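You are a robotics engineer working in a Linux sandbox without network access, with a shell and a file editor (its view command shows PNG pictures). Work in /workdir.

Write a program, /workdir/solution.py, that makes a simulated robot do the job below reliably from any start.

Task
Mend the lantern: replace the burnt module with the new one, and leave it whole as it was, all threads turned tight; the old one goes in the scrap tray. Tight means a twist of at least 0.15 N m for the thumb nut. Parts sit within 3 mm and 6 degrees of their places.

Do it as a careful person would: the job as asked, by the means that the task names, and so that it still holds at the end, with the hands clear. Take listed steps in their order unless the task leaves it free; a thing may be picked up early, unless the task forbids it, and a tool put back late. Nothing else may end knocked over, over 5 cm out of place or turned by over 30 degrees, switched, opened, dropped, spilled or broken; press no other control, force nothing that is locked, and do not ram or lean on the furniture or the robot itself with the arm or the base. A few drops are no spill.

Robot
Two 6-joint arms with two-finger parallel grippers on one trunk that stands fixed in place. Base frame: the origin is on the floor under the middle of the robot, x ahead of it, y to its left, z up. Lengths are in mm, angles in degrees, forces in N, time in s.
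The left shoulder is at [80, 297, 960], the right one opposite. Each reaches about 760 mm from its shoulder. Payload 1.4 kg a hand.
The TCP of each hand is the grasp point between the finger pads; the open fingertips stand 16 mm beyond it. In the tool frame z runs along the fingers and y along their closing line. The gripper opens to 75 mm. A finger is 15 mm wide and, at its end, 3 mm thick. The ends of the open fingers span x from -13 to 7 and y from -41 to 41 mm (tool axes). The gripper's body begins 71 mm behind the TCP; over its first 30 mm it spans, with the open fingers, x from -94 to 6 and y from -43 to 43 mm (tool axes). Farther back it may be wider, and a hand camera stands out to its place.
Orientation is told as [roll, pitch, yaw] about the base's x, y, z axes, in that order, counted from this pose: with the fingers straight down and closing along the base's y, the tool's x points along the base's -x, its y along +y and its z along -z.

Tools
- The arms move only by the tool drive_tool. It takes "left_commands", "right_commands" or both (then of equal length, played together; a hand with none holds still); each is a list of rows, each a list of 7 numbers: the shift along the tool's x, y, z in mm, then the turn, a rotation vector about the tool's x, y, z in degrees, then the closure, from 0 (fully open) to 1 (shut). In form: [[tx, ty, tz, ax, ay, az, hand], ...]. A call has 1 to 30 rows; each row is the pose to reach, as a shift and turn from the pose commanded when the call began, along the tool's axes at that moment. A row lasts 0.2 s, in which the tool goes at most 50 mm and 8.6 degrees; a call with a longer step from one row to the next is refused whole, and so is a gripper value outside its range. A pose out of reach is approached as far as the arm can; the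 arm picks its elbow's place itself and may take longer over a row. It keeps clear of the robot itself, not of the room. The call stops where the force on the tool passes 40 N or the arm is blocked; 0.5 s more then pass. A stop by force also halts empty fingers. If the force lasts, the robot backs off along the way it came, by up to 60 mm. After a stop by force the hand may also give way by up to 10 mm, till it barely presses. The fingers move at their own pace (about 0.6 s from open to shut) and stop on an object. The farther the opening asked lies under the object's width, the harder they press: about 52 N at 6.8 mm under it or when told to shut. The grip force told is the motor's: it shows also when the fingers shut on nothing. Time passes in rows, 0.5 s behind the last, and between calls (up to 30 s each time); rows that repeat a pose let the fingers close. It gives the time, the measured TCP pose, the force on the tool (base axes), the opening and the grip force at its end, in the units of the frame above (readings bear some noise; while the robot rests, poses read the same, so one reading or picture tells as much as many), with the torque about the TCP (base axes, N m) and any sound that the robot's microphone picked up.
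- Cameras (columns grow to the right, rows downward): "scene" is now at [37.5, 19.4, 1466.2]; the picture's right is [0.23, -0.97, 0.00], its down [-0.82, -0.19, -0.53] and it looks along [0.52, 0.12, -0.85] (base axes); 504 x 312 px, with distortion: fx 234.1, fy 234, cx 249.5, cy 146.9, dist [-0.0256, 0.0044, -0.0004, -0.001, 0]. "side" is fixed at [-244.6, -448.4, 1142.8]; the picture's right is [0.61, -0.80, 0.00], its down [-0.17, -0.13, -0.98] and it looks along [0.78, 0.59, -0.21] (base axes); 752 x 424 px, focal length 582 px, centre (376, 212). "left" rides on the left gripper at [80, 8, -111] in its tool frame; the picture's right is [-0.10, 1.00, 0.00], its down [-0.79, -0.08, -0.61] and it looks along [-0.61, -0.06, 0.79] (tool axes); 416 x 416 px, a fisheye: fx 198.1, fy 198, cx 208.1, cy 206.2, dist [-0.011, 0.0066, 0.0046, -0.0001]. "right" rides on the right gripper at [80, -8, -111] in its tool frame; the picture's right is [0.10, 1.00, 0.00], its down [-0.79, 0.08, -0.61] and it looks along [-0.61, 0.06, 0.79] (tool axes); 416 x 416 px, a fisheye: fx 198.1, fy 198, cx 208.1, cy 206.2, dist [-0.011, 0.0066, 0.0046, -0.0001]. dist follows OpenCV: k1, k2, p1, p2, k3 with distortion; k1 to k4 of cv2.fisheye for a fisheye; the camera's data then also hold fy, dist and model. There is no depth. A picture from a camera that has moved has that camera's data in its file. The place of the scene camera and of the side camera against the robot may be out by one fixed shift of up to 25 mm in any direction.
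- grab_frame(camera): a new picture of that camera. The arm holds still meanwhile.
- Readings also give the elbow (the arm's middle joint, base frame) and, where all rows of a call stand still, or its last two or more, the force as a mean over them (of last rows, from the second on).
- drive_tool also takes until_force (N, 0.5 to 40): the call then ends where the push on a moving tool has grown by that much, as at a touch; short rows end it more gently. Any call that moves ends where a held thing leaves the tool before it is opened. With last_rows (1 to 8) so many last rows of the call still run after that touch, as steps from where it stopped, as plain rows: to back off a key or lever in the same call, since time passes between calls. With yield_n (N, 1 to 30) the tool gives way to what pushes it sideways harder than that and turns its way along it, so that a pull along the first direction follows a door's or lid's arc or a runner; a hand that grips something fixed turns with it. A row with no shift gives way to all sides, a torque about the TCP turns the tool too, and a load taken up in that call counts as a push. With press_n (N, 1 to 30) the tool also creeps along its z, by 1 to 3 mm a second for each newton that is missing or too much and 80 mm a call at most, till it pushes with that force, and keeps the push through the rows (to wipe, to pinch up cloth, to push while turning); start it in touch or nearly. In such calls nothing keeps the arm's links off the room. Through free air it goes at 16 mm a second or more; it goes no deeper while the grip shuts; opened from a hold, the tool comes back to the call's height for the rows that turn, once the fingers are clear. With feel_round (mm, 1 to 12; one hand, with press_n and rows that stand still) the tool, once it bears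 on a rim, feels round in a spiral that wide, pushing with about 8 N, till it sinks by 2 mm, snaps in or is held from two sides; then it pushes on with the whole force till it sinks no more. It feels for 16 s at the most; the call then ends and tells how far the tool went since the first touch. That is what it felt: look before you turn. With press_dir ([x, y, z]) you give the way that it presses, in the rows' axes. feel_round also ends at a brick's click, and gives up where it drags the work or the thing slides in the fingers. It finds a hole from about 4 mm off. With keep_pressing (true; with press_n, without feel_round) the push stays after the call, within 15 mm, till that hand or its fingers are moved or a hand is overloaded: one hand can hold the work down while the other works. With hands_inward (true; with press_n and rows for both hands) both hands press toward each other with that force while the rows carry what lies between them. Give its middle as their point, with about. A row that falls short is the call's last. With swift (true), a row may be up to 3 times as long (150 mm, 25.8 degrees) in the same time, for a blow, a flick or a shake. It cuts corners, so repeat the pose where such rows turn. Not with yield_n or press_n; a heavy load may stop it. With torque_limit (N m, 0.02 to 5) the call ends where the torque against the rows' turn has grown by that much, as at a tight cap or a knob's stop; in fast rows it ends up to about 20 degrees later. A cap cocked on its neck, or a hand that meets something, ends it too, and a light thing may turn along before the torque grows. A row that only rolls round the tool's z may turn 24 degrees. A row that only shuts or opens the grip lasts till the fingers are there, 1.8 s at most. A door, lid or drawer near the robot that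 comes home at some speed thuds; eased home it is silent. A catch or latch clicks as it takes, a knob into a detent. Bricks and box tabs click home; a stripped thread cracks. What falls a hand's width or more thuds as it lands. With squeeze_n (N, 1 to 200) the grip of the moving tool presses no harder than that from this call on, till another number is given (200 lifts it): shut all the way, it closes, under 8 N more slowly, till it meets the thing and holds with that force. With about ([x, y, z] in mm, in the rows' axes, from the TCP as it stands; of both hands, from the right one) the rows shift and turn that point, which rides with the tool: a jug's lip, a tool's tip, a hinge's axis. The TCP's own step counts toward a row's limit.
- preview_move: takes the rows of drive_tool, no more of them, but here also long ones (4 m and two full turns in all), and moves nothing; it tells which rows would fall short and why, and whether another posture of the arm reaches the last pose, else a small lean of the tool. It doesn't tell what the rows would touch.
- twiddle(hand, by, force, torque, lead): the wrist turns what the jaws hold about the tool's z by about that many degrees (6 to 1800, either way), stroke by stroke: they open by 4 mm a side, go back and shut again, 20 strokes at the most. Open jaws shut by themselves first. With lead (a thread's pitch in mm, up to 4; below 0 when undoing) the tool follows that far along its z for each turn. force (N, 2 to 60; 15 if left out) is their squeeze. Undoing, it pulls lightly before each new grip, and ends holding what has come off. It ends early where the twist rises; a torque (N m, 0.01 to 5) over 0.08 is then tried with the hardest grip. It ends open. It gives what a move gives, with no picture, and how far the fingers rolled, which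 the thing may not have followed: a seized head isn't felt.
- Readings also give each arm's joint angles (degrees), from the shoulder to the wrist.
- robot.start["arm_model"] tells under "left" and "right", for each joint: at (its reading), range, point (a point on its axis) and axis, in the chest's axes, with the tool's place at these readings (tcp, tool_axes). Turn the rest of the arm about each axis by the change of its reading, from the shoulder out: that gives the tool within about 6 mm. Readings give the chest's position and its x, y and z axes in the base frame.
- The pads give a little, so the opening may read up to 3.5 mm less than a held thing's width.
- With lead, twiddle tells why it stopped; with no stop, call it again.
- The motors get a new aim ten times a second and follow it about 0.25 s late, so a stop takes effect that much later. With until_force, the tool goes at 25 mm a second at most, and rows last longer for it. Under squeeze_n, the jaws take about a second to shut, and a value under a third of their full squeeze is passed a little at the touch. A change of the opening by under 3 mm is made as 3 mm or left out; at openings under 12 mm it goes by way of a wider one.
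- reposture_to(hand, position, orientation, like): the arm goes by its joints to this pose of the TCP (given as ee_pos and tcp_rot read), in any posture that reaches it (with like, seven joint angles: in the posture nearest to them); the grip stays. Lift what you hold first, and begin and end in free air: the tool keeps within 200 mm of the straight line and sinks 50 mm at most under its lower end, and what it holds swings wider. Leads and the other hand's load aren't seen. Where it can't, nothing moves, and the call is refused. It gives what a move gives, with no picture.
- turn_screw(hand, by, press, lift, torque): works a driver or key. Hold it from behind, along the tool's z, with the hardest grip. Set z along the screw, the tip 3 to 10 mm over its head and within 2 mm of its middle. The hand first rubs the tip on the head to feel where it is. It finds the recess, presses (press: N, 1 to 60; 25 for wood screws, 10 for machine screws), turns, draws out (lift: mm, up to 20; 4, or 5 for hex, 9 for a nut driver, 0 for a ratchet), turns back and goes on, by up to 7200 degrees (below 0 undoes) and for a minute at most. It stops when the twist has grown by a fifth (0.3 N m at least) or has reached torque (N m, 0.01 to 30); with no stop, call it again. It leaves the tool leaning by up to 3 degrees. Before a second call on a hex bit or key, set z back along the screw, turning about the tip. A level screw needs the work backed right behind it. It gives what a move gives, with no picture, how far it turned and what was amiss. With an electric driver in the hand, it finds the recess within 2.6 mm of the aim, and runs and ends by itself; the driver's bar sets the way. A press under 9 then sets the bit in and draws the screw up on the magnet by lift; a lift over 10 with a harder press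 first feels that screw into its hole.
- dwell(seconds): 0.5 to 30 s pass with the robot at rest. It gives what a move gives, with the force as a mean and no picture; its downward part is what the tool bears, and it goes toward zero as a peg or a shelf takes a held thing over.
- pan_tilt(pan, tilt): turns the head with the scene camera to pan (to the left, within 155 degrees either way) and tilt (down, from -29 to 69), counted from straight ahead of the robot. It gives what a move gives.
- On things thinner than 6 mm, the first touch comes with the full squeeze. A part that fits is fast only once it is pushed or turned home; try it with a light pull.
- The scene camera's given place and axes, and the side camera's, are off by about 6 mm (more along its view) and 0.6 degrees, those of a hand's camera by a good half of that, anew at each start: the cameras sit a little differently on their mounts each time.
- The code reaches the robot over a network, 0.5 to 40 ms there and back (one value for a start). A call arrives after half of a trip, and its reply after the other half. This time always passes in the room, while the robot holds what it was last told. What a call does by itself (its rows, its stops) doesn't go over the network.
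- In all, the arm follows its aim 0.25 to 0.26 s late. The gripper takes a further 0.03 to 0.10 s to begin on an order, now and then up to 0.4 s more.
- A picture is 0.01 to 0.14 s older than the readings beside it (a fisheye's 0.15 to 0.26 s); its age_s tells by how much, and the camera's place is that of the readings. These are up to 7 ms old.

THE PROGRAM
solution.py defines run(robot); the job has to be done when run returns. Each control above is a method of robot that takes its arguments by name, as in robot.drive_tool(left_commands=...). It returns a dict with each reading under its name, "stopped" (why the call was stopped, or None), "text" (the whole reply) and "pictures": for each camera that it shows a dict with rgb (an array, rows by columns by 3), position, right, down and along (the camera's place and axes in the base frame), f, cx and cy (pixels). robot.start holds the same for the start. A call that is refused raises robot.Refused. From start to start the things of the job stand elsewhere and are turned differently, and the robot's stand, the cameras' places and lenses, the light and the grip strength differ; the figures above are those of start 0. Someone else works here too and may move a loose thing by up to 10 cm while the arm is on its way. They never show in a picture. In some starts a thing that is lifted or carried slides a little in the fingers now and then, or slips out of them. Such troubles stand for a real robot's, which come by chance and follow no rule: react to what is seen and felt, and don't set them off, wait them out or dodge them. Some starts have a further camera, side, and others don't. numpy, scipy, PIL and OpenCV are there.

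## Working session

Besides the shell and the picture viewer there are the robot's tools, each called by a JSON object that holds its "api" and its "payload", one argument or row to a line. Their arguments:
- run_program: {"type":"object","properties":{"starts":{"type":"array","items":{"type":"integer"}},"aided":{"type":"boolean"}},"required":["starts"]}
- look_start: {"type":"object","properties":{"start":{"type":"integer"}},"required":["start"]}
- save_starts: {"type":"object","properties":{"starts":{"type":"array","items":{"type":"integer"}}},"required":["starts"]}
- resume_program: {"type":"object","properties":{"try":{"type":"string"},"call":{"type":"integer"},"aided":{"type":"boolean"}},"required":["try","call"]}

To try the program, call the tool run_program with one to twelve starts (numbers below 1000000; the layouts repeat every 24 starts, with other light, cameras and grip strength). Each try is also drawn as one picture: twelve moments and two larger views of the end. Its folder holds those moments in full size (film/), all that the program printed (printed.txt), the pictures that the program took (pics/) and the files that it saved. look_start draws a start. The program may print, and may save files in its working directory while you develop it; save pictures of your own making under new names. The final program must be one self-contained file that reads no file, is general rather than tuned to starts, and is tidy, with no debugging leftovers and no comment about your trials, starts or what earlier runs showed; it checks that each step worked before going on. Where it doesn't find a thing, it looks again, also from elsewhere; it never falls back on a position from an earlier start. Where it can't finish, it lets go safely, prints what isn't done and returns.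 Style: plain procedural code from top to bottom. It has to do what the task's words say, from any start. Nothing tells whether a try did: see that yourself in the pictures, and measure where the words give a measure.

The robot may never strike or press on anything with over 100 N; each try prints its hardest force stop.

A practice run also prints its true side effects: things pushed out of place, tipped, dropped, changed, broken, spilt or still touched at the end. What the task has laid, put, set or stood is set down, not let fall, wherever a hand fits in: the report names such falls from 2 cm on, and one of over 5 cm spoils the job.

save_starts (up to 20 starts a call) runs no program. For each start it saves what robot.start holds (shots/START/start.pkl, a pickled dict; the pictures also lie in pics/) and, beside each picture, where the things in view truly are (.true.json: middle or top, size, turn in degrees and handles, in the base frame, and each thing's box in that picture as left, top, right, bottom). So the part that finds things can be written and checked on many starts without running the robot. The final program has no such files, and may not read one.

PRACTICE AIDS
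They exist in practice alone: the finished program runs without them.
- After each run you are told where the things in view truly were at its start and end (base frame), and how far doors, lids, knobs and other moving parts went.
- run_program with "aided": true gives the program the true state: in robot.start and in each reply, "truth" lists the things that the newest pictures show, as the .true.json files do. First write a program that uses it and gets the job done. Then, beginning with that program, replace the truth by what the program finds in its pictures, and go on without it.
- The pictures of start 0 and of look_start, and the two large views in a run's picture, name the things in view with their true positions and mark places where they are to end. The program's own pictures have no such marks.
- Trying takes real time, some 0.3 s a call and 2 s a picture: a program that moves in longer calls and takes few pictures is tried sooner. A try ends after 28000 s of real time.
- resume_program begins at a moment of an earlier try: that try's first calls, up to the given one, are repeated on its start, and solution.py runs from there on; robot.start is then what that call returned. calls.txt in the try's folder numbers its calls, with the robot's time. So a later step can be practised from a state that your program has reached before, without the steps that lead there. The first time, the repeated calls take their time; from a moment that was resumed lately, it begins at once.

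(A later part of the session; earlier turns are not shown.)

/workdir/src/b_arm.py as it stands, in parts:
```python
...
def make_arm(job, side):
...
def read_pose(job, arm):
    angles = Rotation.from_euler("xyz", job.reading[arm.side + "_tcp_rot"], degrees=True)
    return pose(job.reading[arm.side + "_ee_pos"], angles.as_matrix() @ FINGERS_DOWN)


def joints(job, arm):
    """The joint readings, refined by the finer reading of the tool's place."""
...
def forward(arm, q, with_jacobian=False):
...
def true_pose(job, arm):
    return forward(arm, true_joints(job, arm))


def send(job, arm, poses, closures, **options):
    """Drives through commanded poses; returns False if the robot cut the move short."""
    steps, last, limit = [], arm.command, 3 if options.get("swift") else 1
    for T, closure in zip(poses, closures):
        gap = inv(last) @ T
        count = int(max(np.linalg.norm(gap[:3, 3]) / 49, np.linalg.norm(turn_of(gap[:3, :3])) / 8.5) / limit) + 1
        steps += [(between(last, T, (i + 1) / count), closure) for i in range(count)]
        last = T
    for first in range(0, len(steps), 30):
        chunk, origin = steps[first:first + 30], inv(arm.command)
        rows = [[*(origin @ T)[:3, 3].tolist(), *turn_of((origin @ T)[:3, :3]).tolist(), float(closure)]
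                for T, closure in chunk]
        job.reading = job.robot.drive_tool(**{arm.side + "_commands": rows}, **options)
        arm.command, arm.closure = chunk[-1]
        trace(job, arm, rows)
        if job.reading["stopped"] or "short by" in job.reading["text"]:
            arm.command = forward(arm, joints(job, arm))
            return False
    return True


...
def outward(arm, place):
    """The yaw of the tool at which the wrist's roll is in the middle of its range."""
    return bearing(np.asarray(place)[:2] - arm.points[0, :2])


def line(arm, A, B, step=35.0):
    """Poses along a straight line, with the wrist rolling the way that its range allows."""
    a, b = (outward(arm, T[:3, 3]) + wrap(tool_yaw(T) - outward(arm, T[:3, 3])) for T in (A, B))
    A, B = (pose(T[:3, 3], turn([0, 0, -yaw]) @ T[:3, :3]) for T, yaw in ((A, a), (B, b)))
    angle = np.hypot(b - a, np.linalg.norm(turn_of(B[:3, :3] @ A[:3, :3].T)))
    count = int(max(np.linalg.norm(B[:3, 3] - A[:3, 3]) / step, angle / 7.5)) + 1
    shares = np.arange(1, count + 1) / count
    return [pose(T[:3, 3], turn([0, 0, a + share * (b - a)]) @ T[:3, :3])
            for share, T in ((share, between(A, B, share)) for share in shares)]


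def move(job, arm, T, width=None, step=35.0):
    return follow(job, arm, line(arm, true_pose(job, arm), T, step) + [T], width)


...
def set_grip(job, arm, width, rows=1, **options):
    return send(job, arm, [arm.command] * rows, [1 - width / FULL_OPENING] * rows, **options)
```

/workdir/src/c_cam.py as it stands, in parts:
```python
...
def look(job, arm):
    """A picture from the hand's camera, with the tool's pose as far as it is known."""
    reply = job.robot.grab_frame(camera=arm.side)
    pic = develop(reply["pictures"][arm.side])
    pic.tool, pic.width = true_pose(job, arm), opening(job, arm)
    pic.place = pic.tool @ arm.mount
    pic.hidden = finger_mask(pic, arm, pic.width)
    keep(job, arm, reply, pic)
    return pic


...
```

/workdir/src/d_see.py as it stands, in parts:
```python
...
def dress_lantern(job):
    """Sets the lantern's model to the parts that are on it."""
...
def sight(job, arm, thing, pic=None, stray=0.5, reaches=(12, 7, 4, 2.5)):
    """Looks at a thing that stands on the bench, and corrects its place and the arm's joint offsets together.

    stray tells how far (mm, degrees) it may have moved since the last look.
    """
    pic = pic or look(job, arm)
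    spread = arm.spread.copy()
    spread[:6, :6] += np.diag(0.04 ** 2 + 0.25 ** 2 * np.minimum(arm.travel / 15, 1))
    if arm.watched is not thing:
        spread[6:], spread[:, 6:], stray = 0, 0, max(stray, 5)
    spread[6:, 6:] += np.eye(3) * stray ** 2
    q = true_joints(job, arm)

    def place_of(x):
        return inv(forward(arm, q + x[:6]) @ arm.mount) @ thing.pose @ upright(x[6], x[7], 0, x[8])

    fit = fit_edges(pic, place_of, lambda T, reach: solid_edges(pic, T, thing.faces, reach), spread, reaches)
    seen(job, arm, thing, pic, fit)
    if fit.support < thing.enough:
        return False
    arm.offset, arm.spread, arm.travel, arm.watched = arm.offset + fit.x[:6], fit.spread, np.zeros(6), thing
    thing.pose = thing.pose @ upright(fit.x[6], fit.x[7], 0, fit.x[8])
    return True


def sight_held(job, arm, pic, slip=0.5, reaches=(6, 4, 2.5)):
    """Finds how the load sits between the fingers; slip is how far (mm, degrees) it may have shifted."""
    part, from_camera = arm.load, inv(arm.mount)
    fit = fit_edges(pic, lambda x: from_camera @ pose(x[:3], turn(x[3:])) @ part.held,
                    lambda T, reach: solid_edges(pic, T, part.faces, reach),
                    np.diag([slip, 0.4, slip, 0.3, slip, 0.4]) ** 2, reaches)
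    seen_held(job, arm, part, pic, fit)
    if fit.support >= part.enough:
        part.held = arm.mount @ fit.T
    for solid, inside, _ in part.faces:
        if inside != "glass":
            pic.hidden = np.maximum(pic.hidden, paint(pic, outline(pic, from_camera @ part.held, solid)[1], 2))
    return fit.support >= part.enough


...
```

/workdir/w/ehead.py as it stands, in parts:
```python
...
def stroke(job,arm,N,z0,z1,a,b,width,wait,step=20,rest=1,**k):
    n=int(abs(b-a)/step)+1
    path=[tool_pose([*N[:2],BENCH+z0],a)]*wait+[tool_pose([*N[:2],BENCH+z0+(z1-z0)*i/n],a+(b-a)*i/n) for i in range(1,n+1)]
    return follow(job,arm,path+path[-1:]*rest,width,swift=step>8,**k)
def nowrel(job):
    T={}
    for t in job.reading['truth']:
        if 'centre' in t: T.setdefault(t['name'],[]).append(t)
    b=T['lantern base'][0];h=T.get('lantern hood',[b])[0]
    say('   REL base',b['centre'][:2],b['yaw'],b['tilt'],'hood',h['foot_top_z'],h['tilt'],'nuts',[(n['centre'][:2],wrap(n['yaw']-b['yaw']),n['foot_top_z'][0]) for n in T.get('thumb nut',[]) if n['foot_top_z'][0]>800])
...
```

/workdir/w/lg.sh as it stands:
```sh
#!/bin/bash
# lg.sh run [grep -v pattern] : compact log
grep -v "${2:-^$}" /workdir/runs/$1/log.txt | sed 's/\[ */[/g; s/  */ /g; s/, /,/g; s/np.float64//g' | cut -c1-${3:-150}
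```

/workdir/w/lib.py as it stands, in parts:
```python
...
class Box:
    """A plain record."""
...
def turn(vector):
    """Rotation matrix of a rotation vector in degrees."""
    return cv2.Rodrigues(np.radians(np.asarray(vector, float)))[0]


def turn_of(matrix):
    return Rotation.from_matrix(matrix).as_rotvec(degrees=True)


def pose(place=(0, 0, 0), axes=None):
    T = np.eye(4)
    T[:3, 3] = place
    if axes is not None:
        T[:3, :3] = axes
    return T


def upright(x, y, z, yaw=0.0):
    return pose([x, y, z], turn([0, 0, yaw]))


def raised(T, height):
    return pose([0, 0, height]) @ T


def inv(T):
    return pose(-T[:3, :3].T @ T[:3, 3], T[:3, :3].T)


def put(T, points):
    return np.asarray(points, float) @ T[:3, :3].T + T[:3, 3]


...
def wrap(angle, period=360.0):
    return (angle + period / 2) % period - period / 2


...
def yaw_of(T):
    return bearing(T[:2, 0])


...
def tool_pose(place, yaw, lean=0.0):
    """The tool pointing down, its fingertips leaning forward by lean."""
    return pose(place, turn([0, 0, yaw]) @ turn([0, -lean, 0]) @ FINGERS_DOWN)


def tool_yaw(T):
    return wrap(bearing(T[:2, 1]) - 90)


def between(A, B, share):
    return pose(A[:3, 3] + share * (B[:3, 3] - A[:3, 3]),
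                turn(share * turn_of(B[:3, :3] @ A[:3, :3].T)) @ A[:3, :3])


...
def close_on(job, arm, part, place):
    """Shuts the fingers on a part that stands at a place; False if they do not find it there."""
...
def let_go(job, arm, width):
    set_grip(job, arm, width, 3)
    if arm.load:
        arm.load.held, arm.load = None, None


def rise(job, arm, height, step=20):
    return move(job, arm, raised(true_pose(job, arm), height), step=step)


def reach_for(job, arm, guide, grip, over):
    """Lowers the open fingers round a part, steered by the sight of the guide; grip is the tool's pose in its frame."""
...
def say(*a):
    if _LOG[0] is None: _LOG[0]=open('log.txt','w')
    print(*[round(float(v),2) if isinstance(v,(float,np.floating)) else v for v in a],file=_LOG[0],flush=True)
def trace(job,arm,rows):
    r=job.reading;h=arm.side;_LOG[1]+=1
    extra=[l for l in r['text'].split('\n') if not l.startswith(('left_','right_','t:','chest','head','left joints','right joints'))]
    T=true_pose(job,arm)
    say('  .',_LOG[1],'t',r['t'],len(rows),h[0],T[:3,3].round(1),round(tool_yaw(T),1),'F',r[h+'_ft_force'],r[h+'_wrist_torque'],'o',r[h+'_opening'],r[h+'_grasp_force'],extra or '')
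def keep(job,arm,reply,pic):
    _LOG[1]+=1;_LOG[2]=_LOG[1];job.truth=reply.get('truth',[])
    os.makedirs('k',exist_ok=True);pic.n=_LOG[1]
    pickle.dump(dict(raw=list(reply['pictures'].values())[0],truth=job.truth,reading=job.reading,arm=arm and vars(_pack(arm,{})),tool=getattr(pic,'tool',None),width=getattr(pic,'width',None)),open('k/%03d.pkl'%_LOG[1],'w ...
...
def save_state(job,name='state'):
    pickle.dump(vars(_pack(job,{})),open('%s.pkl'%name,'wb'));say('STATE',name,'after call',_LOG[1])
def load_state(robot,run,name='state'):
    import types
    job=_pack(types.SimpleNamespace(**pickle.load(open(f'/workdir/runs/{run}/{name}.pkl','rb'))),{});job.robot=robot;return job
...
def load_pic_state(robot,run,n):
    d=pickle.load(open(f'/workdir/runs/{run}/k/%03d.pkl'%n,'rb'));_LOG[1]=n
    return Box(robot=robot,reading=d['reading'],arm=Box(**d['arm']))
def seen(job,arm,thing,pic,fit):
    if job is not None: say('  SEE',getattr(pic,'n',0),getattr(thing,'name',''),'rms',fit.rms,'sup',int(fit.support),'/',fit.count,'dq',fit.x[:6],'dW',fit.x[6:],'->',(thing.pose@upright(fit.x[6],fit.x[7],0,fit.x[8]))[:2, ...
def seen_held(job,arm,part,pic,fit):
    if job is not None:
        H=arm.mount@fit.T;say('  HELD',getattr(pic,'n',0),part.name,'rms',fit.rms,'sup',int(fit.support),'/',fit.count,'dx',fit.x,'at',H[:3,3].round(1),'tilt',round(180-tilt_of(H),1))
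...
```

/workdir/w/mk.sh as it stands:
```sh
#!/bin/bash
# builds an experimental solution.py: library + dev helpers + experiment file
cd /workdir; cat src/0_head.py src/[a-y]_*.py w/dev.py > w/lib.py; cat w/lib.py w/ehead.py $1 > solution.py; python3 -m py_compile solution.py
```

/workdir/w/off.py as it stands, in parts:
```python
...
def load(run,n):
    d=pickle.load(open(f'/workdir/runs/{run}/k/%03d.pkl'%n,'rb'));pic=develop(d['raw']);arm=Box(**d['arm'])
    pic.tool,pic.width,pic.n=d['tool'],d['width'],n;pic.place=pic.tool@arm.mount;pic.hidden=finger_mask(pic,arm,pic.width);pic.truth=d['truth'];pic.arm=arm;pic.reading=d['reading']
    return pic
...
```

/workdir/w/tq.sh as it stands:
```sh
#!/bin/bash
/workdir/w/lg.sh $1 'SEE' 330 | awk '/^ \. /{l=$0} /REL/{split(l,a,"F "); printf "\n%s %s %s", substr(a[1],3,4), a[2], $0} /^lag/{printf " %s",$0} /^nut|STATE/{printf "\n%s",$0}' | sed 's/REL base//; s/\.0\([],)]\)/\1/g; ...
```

View /workdir/w/a.png

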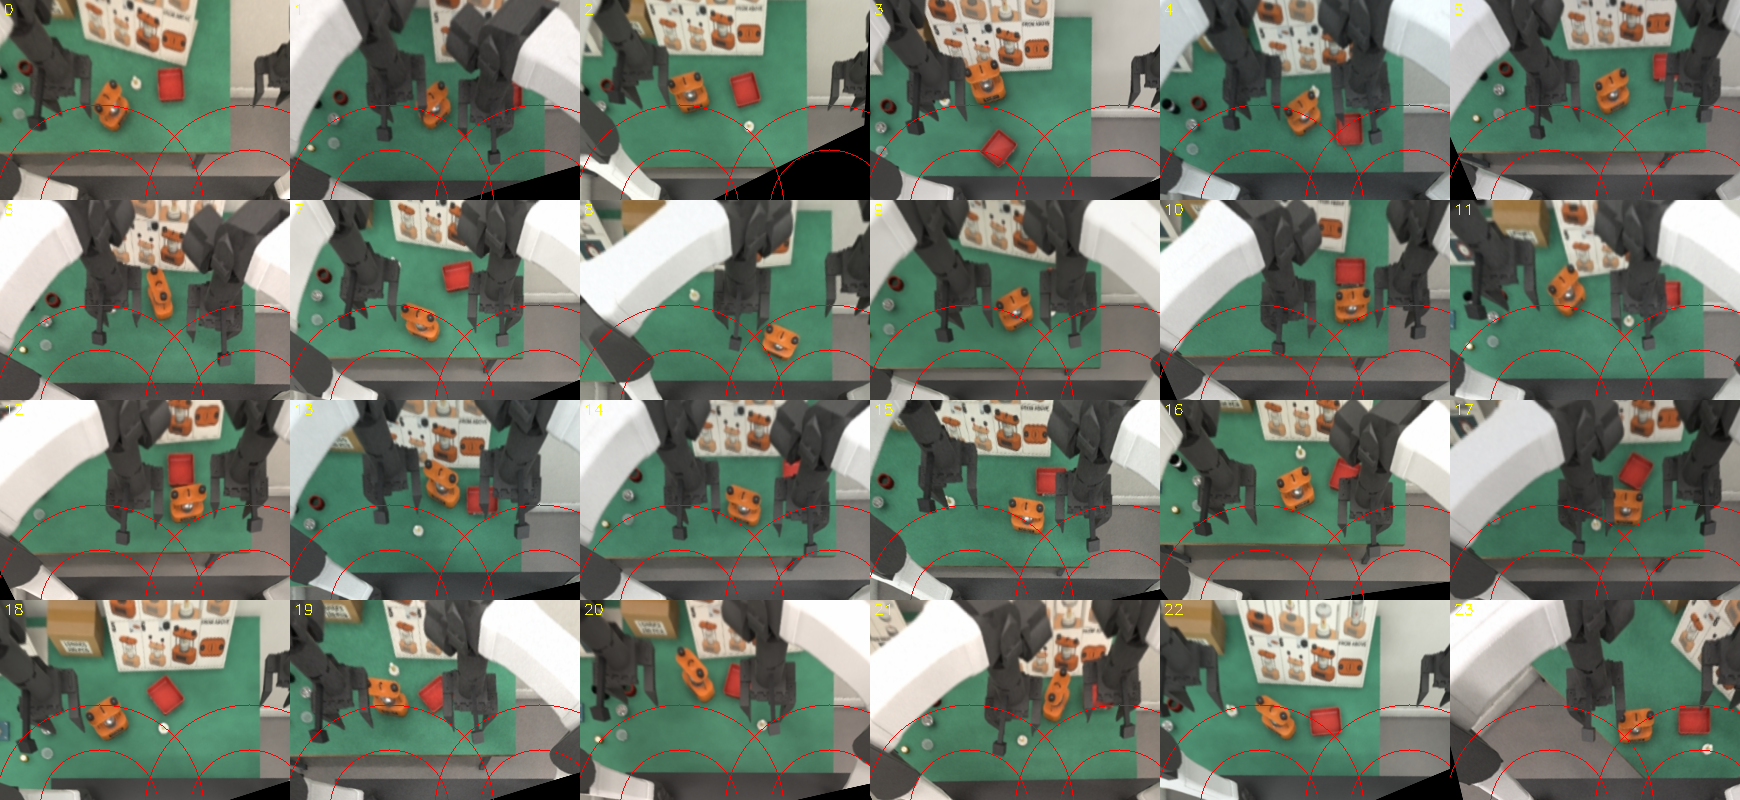

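```bash
cd /workdir; cat w/e14.py w/e15.py w/e16.py | cut -c1-220; w/lg.sh 022_start0 '^ \. ' 175 | head -70
```

```text
def run(robot):
    job=load_state(robot,'022_start0','dule');_LOG[1]=240;arm=job.arm;L=job.lantern
    L.faces=BASE+ROD_TIPS
    move(job,arm,tool_pose(L.pose[:3,3]+[0,0,150],20),75);sight(job,arm,L)
    rec=[]
    for j,step in ((0,.1),(4,.25),(5,.3),(1,.25),(2,.25),(3,.25)):
        qc=joints(job,arm)
        for k,d in enumerate([1]*7+[-1]*10+[1]*6+[-4,4,-4,4]):
            qc[j]+=d*step
            send(job,arm,[forward(arm,qc)],[0])
            q=joints(job,arm);C=None
            if j in (0,4,5):
                pic=look(job,arm);T0=inv(pic.place)@L.pose
                f=fit_edges(pic,lambda x:T0@pose(x[:3],turn(x[3:])),lambda T,r:solid_edges(pic,T,L.faces,r),np.diag([5,5,5,2,2,2])**2.,(6,4,2.5,2.5));C=f.T
            rec.append((j,qc.copy(),q,C,job.reading['left_joint angles']))
    pickle.dump((rec,L.pose,{k:v for k,v in vars(arm).items() if isinstance(v,np.ndarray)}),open('rec.pkl','wb'))
def glide(job,arm,T,fade,wind,top=9,tail=(0,)):
    q0=inverse(arm,T,true_joints(job,arm));up=inverse(arm,raised(T,top),q0)-q0
    way=np.sign(up);way[[0,4,5]]=[1,-np.sign(arm.sidew),1]
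    extra=way*np.maximum(np.array(wind)-np.abs(up),0)
    qs=[q0+(up+extra)*w for w in fade]+[q0]*len(tail)
    poses=[forward(arm,q-arm.offset-slack(arm,q,-way)+arm.bias+arm.friction*way*(1 if i<2 else -1)) for i,q in enumerate(qs)]
    arm.sense=-way
    send(job,arm,poses,[arm.closure]*len(poses))
    return up
def run(robot):
    job=load_state(robot,'022_start0','dule');_LOG[1]=240;arm=job.arm;L=job.lantern
    L.faces=BASE+ROD_TIPS
    move(job,arm,tool_pose(L.pose[:3,3]+[0,0,150],-30),75);sight(job,arm,L)
    J=forward(arm,true_joints(job,arm),True)[1];arm.sidew=J[:3,0]@J[:3,4]
    rng=np.random.default_rng(1);W=L.pose.copy();out={}
    for name,fade,wind,tail in (('A',(1,1,.75,.5,.25,0),(1,1.5,1.2,1.5,2,2),(0,)),('B',(1,1,.5,0),(1,1.5,1.2,1.5,2,2),(0,)),('C',(1,1,.7,.45,.25,.1,.03,0),(1,1.5,1.2,1.5,2,2),(0,0)),('D',(1,1,.5,0),(.6,1,.7,1,1,1),(0,)))
        R=[]
        for k in range(9):
            aim=np.r_[rng.uniform(-1.5,1.5,2),150];T=tool_pose(W[:3,3]+aim,-30)
            up=glide(job,arm,T,fade,wind,tail=tail)
            pic=look(job,arm);T0=inv(pic.place)@W
            f=fit_edges(pic,lambda x:T0@pose(x[:3],turn(x[3:])),lambda T,r:solid_edges(pic,T,L.faces,r),np.diag([5,5,2,.5,.5,2])**2.,(6,4,2.5,2.5))
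            P=W@inv(f.T)@inv(arm.mount);q=true_joints(job,arm)
            R.append(np.r_[(P-T)[:3,3],tool_yaw(P)+30,(true_pose(job,arm)-T)[:3,3],q-inverse(arm,T,q)])
        R=np.array(R);say('VAR',name,up);say('VAR mean',R.mean(0));say('VAR std ',R.std(0))
def run(robot):
    job=load_state(robot,'022_start0','lobe');_LOG[1]=286;arm=job.arm;L=job.lantern;arm.trim=np.zeros(6);part=job.hood;part.entry=121.5
    take(job,arm,part,0)
    travel(job,arm,load_at(job,arm,140,0));watch(job,arm,3,.5)
    for off in [(0,0,0),(0,0,0),(-.8,0,0),(.8,0,0),(0,.8,0),(0,-.8,0),(0,0,0)]:
        say('TRY',off);say('RESULT',fit_in(job,arm,0,5,off))
    let_go(job,arm,part.wide);part.fitted=True;dress_lantern(job);now(job,*NAMES[part.name])
    rise(job,arm,40);sight(job,arm,job.lantern);now(job,*NAMES[part.name])
    save_state(job,'hood')
    part=job.nuts[1];take(job,arm,part,0)
    yaw=yaw_of(part.pose);part.seat[2,3]=122
    travel(job,arm,load_at(job,arm,140,yaw));watch(job,arm,3,.5)
    for off in [(0,0,0),(0,0,0),(-.8,0,0),(.8,0,0),(0,.8,0),(0,-.8,0),(0,0,0)]:
        say('TRY',off);say('RESULT',fit_in(job,arm,yaw,4,off))
    save_state(job,'nut')
 . 213 t 315.8 6 l [471.8 104.5 842. ] -44.0 F [-0.6,0.3,-0.6] [-0.04,-0.04,0.05] o 35.8 0.0 
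search [((0.7),array([475.,102.]),0.0),((0.4),array([345.,150.]),0.0),((0.33),array([602.,237.]),0.0),((0.21),array([431.,21.]),0.0)]
 SEE 214 new module rms 0.37 sup 44 / 72 dq [-0.02 -0.02 -0.01 0.18 0.09 -0.02] dW [0.79 -0.34 0.07] -> [472.3 103.7] -43.9
 . 215 t 317.3 4 l [470.7 104.2 801.5] -44.0 F [0.1,0.2,1.4] [0.03,0.07,0.01] o 35.8 0.0 
 SEE 216 new module rms 0.28 sup 58 / 81 dq [0.09 -0. 0.04 0.16 0.15 -0.22] dW [-1.04 1.32 -0.27] -> [472.5 105.4] -44.2
 . 217 t 318.3 2 l [470.2 104.6 800.9] -44.2 F [3.6,-2.1,0.1] [0.04,0.03,0.04] o 35.8 0.1 
 SEE 218 new module rms 0.28 sup 57 / 81 dq [-0.07 0.05 -0.01 0.05 0.12 -0.1 ] dW [0.31 -0.67 -0.73] -> [472.3 104.7] -44.9
 . 219 t 319.3 2 l [472.5 105.3 803.4] -45.0 F [1.9,-1.5,-1.7] [0.02,0.02,0.03] o 35.8 0.0 
 SEE 220 new module rms 0.33 sup 57 / 81 dq [0.02 0.01 -0.03 0.05 0.1 -0.11] dW [-0.33 -0.1 -0.58] -> [471.9 104.8] -45.5
 . 221 t 320.5 3 l [472.4 104.8 773.8] -45.6 F [-1.5,0.5,1.6] [0.03,0.01,0.02] o 35.8 0.1 
 SEE 222 new module rms 0.35 sup 65 / 90 dq [-0. -0.2 0.03 -0.03 0.03 -0.03] dW [0.05 0.16 -0.7 ] -> [472.1 104.9] -46.2
stripe -0.8
stripe -0.34
 . 225 t 322.5 3 l [472.2 104.8 773.5] -45.8 F [0.1,0.5,0.9] [0.02,0.06,0.0] o 12.8 30.8 
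held [11.67 0. 31.41]
 . 226 t 323.8 4 l [472.8 104.3 794.6] -45.8 F [0.0,0.5,-1.1] [-0.06,-0.01,0.01] o 13.0 31.6 
 HELD 227 new module rms 0.26 sup 47 / 91 dx [-0.74 -0.02 -1.74 0.02 0.25 -0. ] at [11.1 -0. 29.6] tilt 20.3
 NOW module 477,106,780 135 t0 f760;
 . 228 t 327.2 14 l [427.9 231.2 910.7] -28.3 F [-0.6,-0.5,0.6] [0.01,0.03,0.01] o 13.0 30.9 
 HELD 229 new module rms 0.26 sup 45 / 91 dx [0.18 0.06 -0.25 -0.02 0.21 0.03] at [11.4 0. 29.3] tilt 20.5
 SEE 229 lantern rms 0.17 sup 157 / 214 dq [0.14 0.04 -0.11 0.12 -0.01 0.05] dW [-2.21 2.7 -1.5 ] -> [426.5 234.3] -31.5
 PART in L [2.38 -2.68 139.46] yaw 1.57 tilt [0.62 -0.21]
 . 230 t 329.2 7 l [425.7 235.3 841.9] -29.5 F [-1.0,-1.8,1.8] [0.1,0.06,0.05] o 13.0 30.7 
 HELD 231 new module rms 0.32 sup 38 / 91 dx [0.11 -0.05 -0.03 0.02 0.03 -0. ] at [11.5 -0. 29.3] tilt 20.6
 SEE 231 lantern rms 0.21 sup 153 / 255 dq [-0.18 0.22 -0.16 -0.09 -0.09 0.23] dW [1.4 -1.37 1.47] -> [427. 232.3] -30.1
 PART in L [-2.7 2.6 69.95] yaw -0.68 tilt [0.42 0.43]
 . 232 t 330.2 2 l [426.6 233.1 834.4] -28.7 F [0.0,1.0,0.5] [-0.03,0.06,-0.02] o 13.0 30.1 
 HELD 233 new module rms 0.25 sup 42 / 91 dx [0.09 0.06 0.01 -0.02 0.05 0.02] at [11.6 0.1 29.3] tilt 20.6
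 SEE 233 lantern rms 0.19 sup 159 / 263 dq [0.07 0.05 -0.03 0.03 -0.18 0.21] dW [0.53 0.49 -0.99] -> [427.7 232.5] -31.0
 PART in L [-1.62 -1.4 62.77] yaw 0.81 tilt [0.29 0.4 ]
 . 234 t 332.0 6 l [427.9 232.3 827. ] -29.6 F [0.8,0.5,0.2] [-0.01,0.01,0.02] o 13.0 30.9 
 HELD 235 new module rms 0.24 sup 42 / 91 dx [0.09 -0.09 -0. 0.02 0.05 -0.01] at [11.7 -0. 29.3] tilt 20.6
 SEE 235 lantern rms 0.22 sup 160 / 271 dq [0.02 0.04 -0.02 -0.17 0.02 -0.12] dW [0.41 -0.11 1.23] -> [428. 232.2] -29.8
 PART in L [0.04 0.28 55.43] yaw -1.46 tilt [-0.08 0.1 ]
 NOW module 431,232,815 149 t1 f795;
ENTERED new module True
 . 236 t 333.2 3 l [429.3 232. 823.7] -28.3 F [0.6,0.8,3.2] [0.01,0.16,-0.01] o 13.0 31.6 
 HELD 237 new module rms 0.24 sup 42 / 91 dx [0.03 0.03 0. -0.01 0.04 0.01] at [11.8 -0. 29.3] tilt 20.7
 SEE 237 lantern rms 0.2 sup 161 / 275 dq [0.01 -0.01 -0. -0. -0.1 0.16] dW [0.35 0.17 -1.01] -> [428.4 232.2] -30.8
 PART in L [0.46 -0.07 52.27] yaw 1.08 tilt [-0.17 -0.24]
 NOW n base 431,232,804 -30 t0 f740; module 431,232,812 152 t0 f792;
 . 238 t 334.6 3 l [428.4 232.3 821.2] -27.9 F [0.3,-0.1,1.5] [0.06,0.03,-0.01] o 35.8 0.0 
 NOW module 431,232,812 152 t0 f792;
 . 239 t 336.1 5 l [428.9 231.8 902.7] -27.9 F [0.9,0.0,-1.5] [-0.01,-0.02,0.0] o 35.8 0.0 
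 SEE 240 lantern rms 0.26 sup 153 / 218 dq [-0.01 0.05 0.02 0.03 -0.09 0.08] dW [-0.39 -0.31 -0.35] -> [427.9 232.1] -31.2
 NOW module 431,232,812 152 t0 f792;
STATE dule after call 240
 . 241 t 338.7 10 l [343. 154.4 819.6] -44.9 F [-0.1,0.9,1.3] [-0.02,0.05,-0.03] o 61.9 0.1 
search [((0.81),array([344.,157.]),0.0),((0.18),array([434.,38.]),0.0),((0.15),array([492.,244.]),0.0),((0.12),array([258.,12.]),0.0)]
 SEE 242 reflector rms 0.12 sup 52 / 55 dq [0.07 -0.07 -0.02 -0.02 0.01 0.02] dW [0.75 1.31 -0.01] -> [343.7 156.8] -0.0
 . 243 t 340.1 4 l [342.9 158.6 778.7] -45.2 F [-4.2,1.7,2.1] [-0.06,-0.02,0.0] o 61.9 0.1 
 SEE 244 reflector rms 0.15 sup 54 / 64 dq [-0.14 -0.18 -0.14 -0.17 -0.17 -0.27] dW [-0.11 -1.72 0.05] -> [343.6 155.1] 0.0
 . 245 t 341.1 2 l [344.6 155.1 780.4] -45.1 F [-2.3,2.2,0.3] [-0.08,0.0,-0.06] o 61.9 0.0 
 SEE 246 reflector rms 0.2 sup 54 / 64 dq [0.08 0.21 0.01 -0.02 0.01 0.11] dW [1.29 0.33 0.03] -> [344.9 155.4] 0.1
 . 247 t 342.3 3 l [344.3 154.8 758.3] -44.8 F [-2.7,0.6,2.5] [-0.04,0.03,-0.04] o 61.9 0.0 
 SEE 248 reflector rms 0.18 sup 47 / 71 dq [0. 0.04 -0.02 -0.04 0.03 0.05] dW [0.19 -0.09 -0.03] -> [345.1 155.3] 0.0
 . 249 t 343.7 3 l [343.4 154.1 758. ] -44.7 F [-1.7,-1.1,3.1] [-0.22,-0.23,-0.08] o 44.6 51.6 
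held [-0.3 0. 17.96]
 . 250 t 345.0 4 l [344.6 152.2 779.5] -45.0 F [-1.5,0.1,-1.8] [-0.08,-0.03,0.0] o 44.6 51.5 
 HELD 251 reflector rms 0.17 sup 43 / 71 dx [-0.15 0.09 -0.53 0.03 0.11 -0. ] at [-0.4 0.1 17.4] tilt 0.3
 NOW lector 348,154,769 -20 t0 f761;
 . 252 t 348.2 13 l [428.4 233.4 897.7] -30.7 F [0.6,-0.9,1.0] [-0.01,0.01,-0.02] o 44.6 51.4 
 HELD 253 reflector rms 0.2 sup 42 / 71 dx [-0.11 0.01 -0.07 0.06 0.02 -0. ] at [-0.5 0.1 17.4] tilt 0.2
 SEE 253 lantern rms 0.18 sup 120 / 210 dq [-0.01 0.18 0.16 0.04 0.32 0.38] dW [-1.02 -1.47 1.68] -> [426.3 231.4] -29.5
 PART in L [-0.03 3.23 138.81] yaw 43.89 tilt [0.24 -0.46]
 . 254 t 349.6 4 l [425.5 231.1 860. ] -29.2 F [-1.1,0.6,1.1] [0.03,0.0,-0.05] o 44.6 51.3 
 HELD 255 reflector rms 0.21 sup 41 / 71 dx [0. 0.04 0.02 0.05 0.04 -0. ] at [-0.5 0.1 17.4] tilt 0.2
 SEE 255 lantern rms 0.19 sup 134 / 234 dq [0.05 -0.09 -0.13 0.05 -0.07 0.02] dW [0.35 0.84 -0.99] -> [427. 231.9] -30.5
 PART in L [0.49 -1.68 103.65] yaw 45.99 tilt [-0. 0.12]
 . 256 t 350.6 2 l [426.4 231.4 854.1] -30.3 F [-0.7,-0.5,1.1] [0.0,0.04,0.02] o 44.6 51.4 
```

```bash
cd /workdir; python3 - <<'EOF'
import re
s=open('src/b_arm.py').read()
a=s.index('def line(');b=s.index('def move(')
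s=s[:a]+'''def radius_of(arm, place):
    return np.linalg.norm(np.asarray(place)[..., :2] - arm.points[0, :2], axis=-1)


def round_shoulder(arm, way, radius, height):
    return put(upright(*arm.points[0, :2], 0, way), [radius, 0, height])


def roll_of(arm, T):
    return wrap(tool_yaw(T) - outward(arm, T[:3, 3]))


def line(arm, A, B, step=35.0):
    """Poses from A to B, curving round the shoulder, with the wrist rolling the way that its range allows."""
    a, b = (np.array([outward(arm, T[:3, 3]), radius_of(arm, T[:3, 3]), T[2, 3], roll_of(arm, T)]) for T in (A, B))
    first, last = (pose(axes=turn([0, 0, -tool_yaw(T)]) @ T[:3, :3]) for T in (A, B))
    angle = np.hypot((b - a)[0] + (b - a)[3], np.linalg.norm(turn_of((last @ first.T)[:3, :3])))
    count = int(max(np.linalg.norm(B[:3, 3] - A[:3, 3]) / step, angle / 7.5)) + 1
    path = []
    for share in np.arange(1, count + 1) / count:
        way, radius, height, roll = a + share * (b - a)
        path.append(upright(*round_shoulder(arm, way, radius, height), way + roll) @ between(first, last, share))
    return path


'''+s[b:]
s=s.replace("        trace(job, arm, rows)\n","        trace(job, arm, rows)  #dbg\n")
open('src/b_arm.py','w').write(s)
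s=open('src/c_cam.py').read()
s=s.replace("    keep(job, arm, reply, pic)\n","    keep(job, arm, reply, pic)  #dbg\n")
open('src/c_cam.py','w').write(s)
s=open('src/d_see.py').read()
s=s.replace("    seen(job, arm, thing, pic, fit)\n","    seen(job, arm, thing, pic, fit)  #dbg\n").replace("    seen_held(job, arm, part, pic, fit)\n","    seen_held(job, arm, part, pic, fit)  #dbg\n")
open('src/d_see.py','w').write(s)
EOF
cat > w/e24.py <<'EOF'
def run(robot):
    job=load_state(robot,'029_start0','fine1');s=load_pic_state(robot,'030_start0',617);arm=job.arm=s.arm;job.reading=robot.start;L=job.lantern
    arm.load=None;arm.watched=None
    for n in job.nuts: n.seat[2,3]=116
    dress_lantern(job)
    L.pose=upright(449,216,740,-61)
    st=pickle.load(open('/workdir/shots/0/start.pkl','rb'));H=job.helper=make_arm(Box(robot=Box(start=st),reading=st),'right');H.command=forward(H,joints(job,H))
    assert sight(job,arm,L,stray=6)
    rise(job,arm,35)
    grip=tool_pose([0,0,126],0)
    move(job,arm,raised(L.pose@grip,35),75)
    assert reach_for(job,arm,L,grip,30)
    assert close_on(job,arm,L,L.pose);nowrel(job)
    rise(job,arm,20,8);nowrel(job)
    goal=upright(365,165,740,-122)
    move(job,arm,raised(goal@inv(L.held),20));nowrel(job)
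    move(job,arm,raised(goal@inv(L.held),-3),step=6);nowrel(job)
    T=true_pose(job,arm)@L.held;L.pose=upright(*T[:2,3],740,yaw_of(T));let_go(job,arm,75);nowrel(job);arm.watched=None
    rise(job,arm,40);assert sight(job,arm,L)
    nut=job.nuts[0];N=put(L.pose,nut.seat[:3,3])
    move(job,arm,tool_pose(N+[0,0,45],outward(arm,N)+50),44);assert sight(job,arm,L)
    hold=tool_pose([34,0,110],180,60)
    move(job,H,tool_pose([330,-250,980],40,30))
    move(job,H,L.pose@pose([90,0,50])@hold,75)
    assert sight(job,H,L,stray=5)
    move(job,H,L.pose@pose([55,0,0])@hold,75)
    assert sight(job,H,L,stray=1)
    move(job,H,L.pose@hold,75,step=15);look(job,H);nowrel(job)
    set_grip(job,H,50,3);look(job,H);nowrel(job)
    arm.watched=None
    assert sight(job,arm,L,stray=5)
    grip=inv(L.pose)@tool_pose(put(L.pose,nut.seat[:3,3])+[0,0,21],outward(arm,N)+50)
    assert reach_for(job,arm,L,grip,22)
    save_state(job,'held')
    N=put(L.pose,nut.seat[:3,3]);a=outward(arm,N)+50
    set_grip(job,arm,10,3)
    for j in range(25):
        stroke(job,arm,N,137,137,a-5*j,a-5*j-5,10,0,step=8,rest=2);nowrel(job)
        say('lag',wrap(tool_yaw(read_pose(job,arm))-tool_yaw(arm.command)),'yaw',tool_yaw(read_pose(job,arm)),job.reading['right_ft_force'],job.reading['right_wrist_torque'])
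        if 'crack' in job.reading['text']: break
EOF
w/mk.sh w/e24.py
```

```text
(no output)
```

{"api": "resume_program", "payload": {
  "try": "runs/030_start0",
  "call": 617,
  "aided": true
}}

```text
start 0: the program ran to its end; ended at 1103 s after 56 calls; force stops 0; side effects: ln hood is still touched; ln nut0 is still touched; picture: runs/033_start0/film.png
truly, at the start (base frame, mm): lantern base middle [429.0, 232.0, 804.0], turned -31.0 degrees; new module middle [556.0, 151.0, 760.0], turned 125.0 degrees; cone reflector middle [429.0, 232.0, 811.0], turned -31.0 degrees; lantern globe middle [429.0, 232.0, 818.0], turned -31.0 degrees; lantern hood middle [429.0, 232.0, 860.0], turned -31.0 degrees; thumb nut middle [389.0, 256.0, 863.0], turned -31.0 degrees; thumb nut middle [469.0, 207.0, 863.0], turned -31.0 degrees; burnt module middle [429.0, 232.0, 812.0], turned -31.0 degrees; scrap tray top [544.0, 12.0, 744.0], turned -176.0 degrees; scrap tray middle [544.0, 12.0, 753.0], turned -176.0 degrees
truly, at the end (base frame, mm): lantern base middle [351.0, 170.0, 805.0], turned -124.0 degrees; new module middle [351.0, 170.0, 813.0], turned 56.0 degrees; cone reflector middle [351.0, 171.0, 812.0], turned -101.0 degrees; lantern globe middle [350.0, 170.0, 818.0], turned -121.0 degrees; lantern hood middle [350.0, 171.0, 860.0], turned -124.0 degrees; thumb nut middle [377.0, 209.0, 863.0], turned -104.0 degrees; thumb nut middle [324.0, 131.0, 864.0], turned 111.0 degrees; burnt module middle [352.0, 480.0, 760.0], turned 32.0 degrees; scrap tray top [544.0, 12.0, 744.0], turned -176.0 degrees; scrap tray middle [544.0, 12.0, 753.0], turned -176.0 degrees; leaflet middle [779.0, 130.0, 873.0], turned -105.0 degrees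; round lens middle [435.0, 620.0, 745.0], turned -90.0 degrees; wide reflector middle [525.0, 610.0, 751.0], turned -90.0 degrees
```

```bash
cd /workdir; w/lg.sh 033_start0 '^$' 175 | sed '/STATE/q' | sed 's/\.0\([],)]\)/\1/g; s/dq \[[^]]*\]//; s/nuts.*//'; w/tq.sh 033_start0 | sed -n '/STATE/,$p' | sed 's/hood \[[0-9,]*\]//; s/(\[[0-9,]*\],/(/g'
```

```text
 SEE 618 lantern rms 0.2 sup 214 / 398  dW [-2.22 9.23 -0.24] -> [456. 222.4] -61.2
 . 619 t 1036.3 3 l [434. 264.9 906.7] 99.8 F [0.2,-0.2,-2] [0.03,-0.05,0.05] o 44.2 0.1 
 . 620 t 1041.7 24 l [454.7 222. 898. ] -62.2 F [1.1,-0.4,-0.4] [0.03,0.03,0.07] o 75.0 0.0 
 . 621 t 1043.6 7 l [454.9 222.5 898. ] -61.1 F [-0.2,-0.3,1.9] [0.04,0.07,0.04] o 75.0 0.1 
 SEE 622 lantern rms 0.25 sup 182 / 316  dW [-0.06 0.4 -0.26] -> [456.3 222.7] -61.5
 . 623 t 1045.8 8 l [455.4 222.1 867.2] -61.5 F [-1.2,-0.3,0.9] [0.08,0.05,0.03] o 75.0 0.1 
 SEE 624 lantern rms 0.24 sup 221 / 362  dW [0.08 0.41 0.21] -> [456.7 222.8] -61.3
 . 625 t 1047.7 3 l [456.2 222.8 867.4] -61.3 F [-0.5,0,2.1] [-0.03,0.21,0.03] o 57.3 30.5 
 REL base [455,222] -60.0 0 hood [844,876] 0 
 . 626 t 1049.1 4 l [452.5 221. 873.3] -62.1 F [-2.6,1.2,-8.5] [-0.01,0,-0.03] o 57.3 30.8 
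 REL base [451,219] -61.0 1 hood [847,881] 1 
 . 627 t 1051.6 10 l [357.4 169.3 872. ] -123.2 F [4.5,-2.7,-7.1] [0.05,-0.04,0.03] o 57.3 31.2 
 REL base [354,168] -122.0 1 hood [845,879] 1 
 . 628 t 1052.7 3 l [356.2 169.7 868. ] -123.2 F [0.1,-0.2,8.2] [-0.22,-0.08,-0.16] o 57.3 30.6 
 REL base [353,168] -122.0 1 hood [844,876] 1 
 . 629 t 1054.0 3 l [360.9 166.4 863.4] -123.1 F [0.6,0.5,1.2] [-0.04,0.1,-0.04] o 75.0 0.1 
 REL base [352,169] -122.0 0 hood [844,875] 0 
 . 630 t 1055.4 4 l [359.5 168.5 903.4] -123.7 F [0,-0.7,-1.9] [0.01,-0.06,-0.03] o 75.0 0.0 
 SEE 631 lantern rms 0.22 sup 145 / 311  dW [-1.54 0.41 0.03] -> [353.3 170.8] -123.1
 . 632 t 1060.6 23 l [378.3 212. 899.3] 33.6 F [3.1,-1,-0.8] [0.01,-0.02,0] o 44.0 0.1 
 SEE 633 lantern rms 0.22 sup 197 / 347  dW [0.25 -0.64 0.83] -> [352.7 171. ] -122.3
 . 634 t 1062.8 8 r [330. -250.4 981.7] 40.0 F [2,-0.1,1.2] [-0.03,-0.04,-0.01] o 75.0 0.0 
 . 635 t 1065.5 11 r [285.7 63.8 898.6] 57.8 F [0,-1,2.2] [-0.02,0.02,0.06] o 75.0 0.1 
 SEE 636 lantern rms 0.35 sup 70 / 180  dW [7.44 -0.63 -2.36] -> [348.2 165. ] -124.6
 . 637 t 1066.7 3 r [297.8 89.8 850.4] 55.4 F [0.4,-1.2,2.2] [-0.07,0.03,0.08] o 75.0 0.0 
 SEE 638 lantern rms 0.27 sup 80 / 202  dW [2.72 -0.73 0.15] -> [346. 163.2] -124.5
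 . 639 t 1068.3 5 r [326.1 133.7 849.8] 55.8 F [-2.4,-2.7,0.5] [0.05,-0.07,0.02] o 75.0 0.0 
 REL base [352,169] -122.0 0 hood [844,875] 0 
 . 641 t 1069.7 3 r [326.8 133.3 848.7] 55.3 F [-1.4,-2.8,0] [0.3,-0.06,-0.01] o 57.3 51.4 
 REL base [351,169] -122.0 0 hood [844,875] 0 
 SEE 643 lantern rms 0.22 sup 163 / 347  dW [-8.2 0.33 1.59] -> [350.9 169.8] -122.9
 . 644 t 1071.8 7 l [376.9 211.2 898.6] 34.2 F [-0.2,-1,0.8] [0,0.01,0.02] o 44.0 0.1 
 SEE 645 lantern rms 0.21 sup 157 / 347  dW [0.13 0.15 0.35] -> [351. 169.6] -122.5
 . 646 t 1073.8 7 l [376.7 210. 877. ] 34.8 F [-0.4,-1.1,2.1] [0.04,0,0.05] o 44.0 0.1 
 SEE 647 lantern rms 0.23 sup 168 / 388  dW [-0.18 0.04 0.05] -> [351.1 169.7] -122.5
STATE held after call 647
STATE held after call 647
 649 [-3.4,0.2,-2.3] [-0.05,0.05,0.18] o 21.3 52.2 [352,169] -122.0 0  0 nuts [(129,856),(-126,856)] lag 0.97 yaw 31.83 [-1.9,-3.3,1.1] [0.07,-0.04,-0.04]
 650 [-2,0.1,-1.7] [-0.03,0.17,0.18] o 21.3 52.3 [352,169] -122.0 0  0 nuts [(125,856),(-126,856)] lag 1.17 yaw 27.03 [-2.4,-2.7,1.4] [0.08,-0.14,-0.05]
 651 [-3,1,0.2] [-0.05,0.05,0.15] o 21.3 51.4 [352,169] -123.0 0  0 nuts [(121,856),(-125,856)] lag 1.17 yaw 22.03 [-2.5,-3.9,1.3] [0.14,0.03,-0.02]
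 652 [-3.1,-0.4,-0.1] [0.12,0.07,0.19] o 21.3 52.3 [352,169] -123.0 0  0 nuts [(116,856),(-125,856)] lag 1.36 yaw 17.23 [-1.9,-2.1,0.2] [0.06,0.02,-0.09]
 653 [-2.1,-0.4,-1.3] [0.09,0.14,0.19] o 21.4 52.0 [352,169] -123.0 0  0 nuts [(111,856),(-125,856)] lag 1.65 yaw 12.52 [-2.1,-3.2,1.6] [0.04,-0.02,-0.01]
 654 [-1.8,0.4,-0.4] [0.05,0.13,0.2] o 21.4 52.0 [352,169] -123.0 0  0 nuts [(106,856),(-125,856)] lag 1.35 yaw 7.22 [-2.3,-3.7,1.4] [-0.02,0,-0.04]
 655 [-3.8,-0.7,0.5] [0.02,-0.03,0.2] o 21.4 51.5 [352,169] -123.0 0  0 nuts [(101,856),(-125,856)] lag 1.45 yaw 2.31 [-1.6,-3.8,1.1] [0.09,0.03,-0.05]
 656 [-2.6,-0.4,0.4] [0.07,0.07,0.18] o 21.4 51.5 [352,169] -123.0 0  0 nuts [(96,856),(-125,856)] lag 1.44 yaw -2.7 [-2.5,-3,2.1] [0.05,-0.02,-0.01]
 657 [-2.5,-0.1,-0.3] [-0.02,0.02,0.18] o 21.4 52.2 [352,169] -123.0 0  0 nuts [(91,856),(-125,856)] lag 1.42 yaw -7.71 [-1,-2,2.5] [0.03,0.03,-0.11]
 658 [-2.1,-0.1,0.6] [0.01,0.01,0.21] o 21.4 51.9 [352,169] -123.0 0  0 nuts [(86,856),(-125,856)] lag 1.31 yaw -12.83 [-1.7,-2.7,1.3] [0.04,0.02,-0.05]
 659 [-1,0.5,1] [-0.01,0.01,0.22] o 21.4 52.2 [352,169] -123.0 0  0 nuts [(81,856),(-125,856)] lag 1.5 yaw -17.64 [-1,-2.8,1.9] [0.06,0.03,-0.07]
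 660 [-1.3,-0.5,0.1] [-0.03,-0.08,0.24] o 21.4 51.6 [352,169] -123.0 0  0 nuts [(76,856),(-125,856)] lag 1.6 yaw -22.54 [-1.3,-3.3,1.1] [0.07,0.02,-0.11]
 661 [-0.8,0.2,0.7] [-0.05,-0.05,0.25] o 21.4 51.7 [352,169] -123.0 0  0 nuts [(71,855),(-125,856)] lag 1.4 yaw -27.74 [-1.5,-1.8,0.5] [-0.04,-0.01,-0.12]
 662 [3,0.1,-0.4] [-0.04,-0.02,0.21] o 21.4 51.2 [352,169] -123.0 0  0 nuts [(66,855),(-125,856)] lag 1.51 yaw -32.67 [-1.4,-1.8,1.7] [0.1,-0.08,-0.1]
 663 [0,-0.1,0.8] [-0.08,0,0.25] o 21.4 52.1 [352,169] -123.0 0  0 nuts [(62,855),(-125,856)] lag 1.59 yaw -37.56 [-1.1,-1.8,1] [-0.03,-0.13,-0.14]
 664 [2.9,-1.3,-0.3] [-0.07,0,0.23] o 21.4 52.4 [352,169] -123.0 0  0 nuts [(57,855),(-125,856)] lag 1.71 yaw -42.47 [-1.7,-1.4,0.7] [0.02,-0.17,-0.07]
 665 [4.2,-1.3,0.3] [-0.06,-0.11,0.22] o 21.4 52.0 [352,169] -123.0 0  0 nuts [(52,855),(-125,856)] lag 1.6 yaw -47.58 [-0.3,-1,1] [0.06,0.02,-0.03]
 666 [2.1,-0.9,2.5] [-0.03,-0.29,0.26] o 21.4 52.0 [352,169] -123.0 0  0 nuts [(47,855),(-125,856)] lag 1.68 yaw -52.47 [-1.2,-1.2,1.6] [0.02,0.01,-0.14]
 667 [3.3,-0.5,1.4] [-0.09,0,0.23] o 21.4 51.4 [352,169] -123.0 0  0 nuts [(42,855),(-125,856)] lag 1.7 yaw -57.48 [-0.8,-1.4,0.4] [0.01,0.01,-0.06]
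 668 [1.7,0.2,-1.4] [-0.07,-0.06,0.23] o 21.4 52.2 [352,169] -123.0 0  0 nuts [(37,855),(-125,856)] lag 1.59 yaw -62.57 [-1.9,-0.6,1.7] [-0.01,-0.1,-0.16]
 669 [2.6,-0.6,0.5] [-0.03,-0.21,0.26] o 21.4 52.1 [352,169] -123.0 0  0 nuts [(32,855),(-125,856)] lag 2.0 yaw -67.17 [-1.5,-1.6,0] [-0.06,0.03,-0.11]
 670 [5.2,0.5,0.4] [-0.19,0.28,0.37] o 21.4 51.9 [352,169] -123.0 0  0 nuts [(28,855),(-125,856)] lag 2.02 yaw -72.15 [-2.8,-2.8,2.5] [0.26,-0.03,-0.12]
 671 [2.9,-0.8,0.7] [-0.08,-0.11,0.31] o 21.4 52.4 [352,169] -123.0 0  0 nuts [(23,855),(-125,856)] lag 2.11 yaw -77.06 [-3.4,-2.3,0.4] [0.2,-0.05,-0.15]
 672 [6.6,-1.6,1.1] [-0.21,0.63,0.88] o 21.4 52.6 [351,169] -123.0 0  1 nuts [(21,855),(-125,856)] lag 4.92 yaw -79.24 [-4.2,-3.8,2.4] [0.32,-0.47,-0.45]
 673 [8.8,-1.5,2.5] [-0.39,1.4,1.44] o 21.4 52.1 [351,170] -124.0 1  1 nuts [(20,856),(-125,856)] lag 7.92 yaw -81.24 [-6,-2.5,1.1] [0.59,-1.27,-0.84]
```

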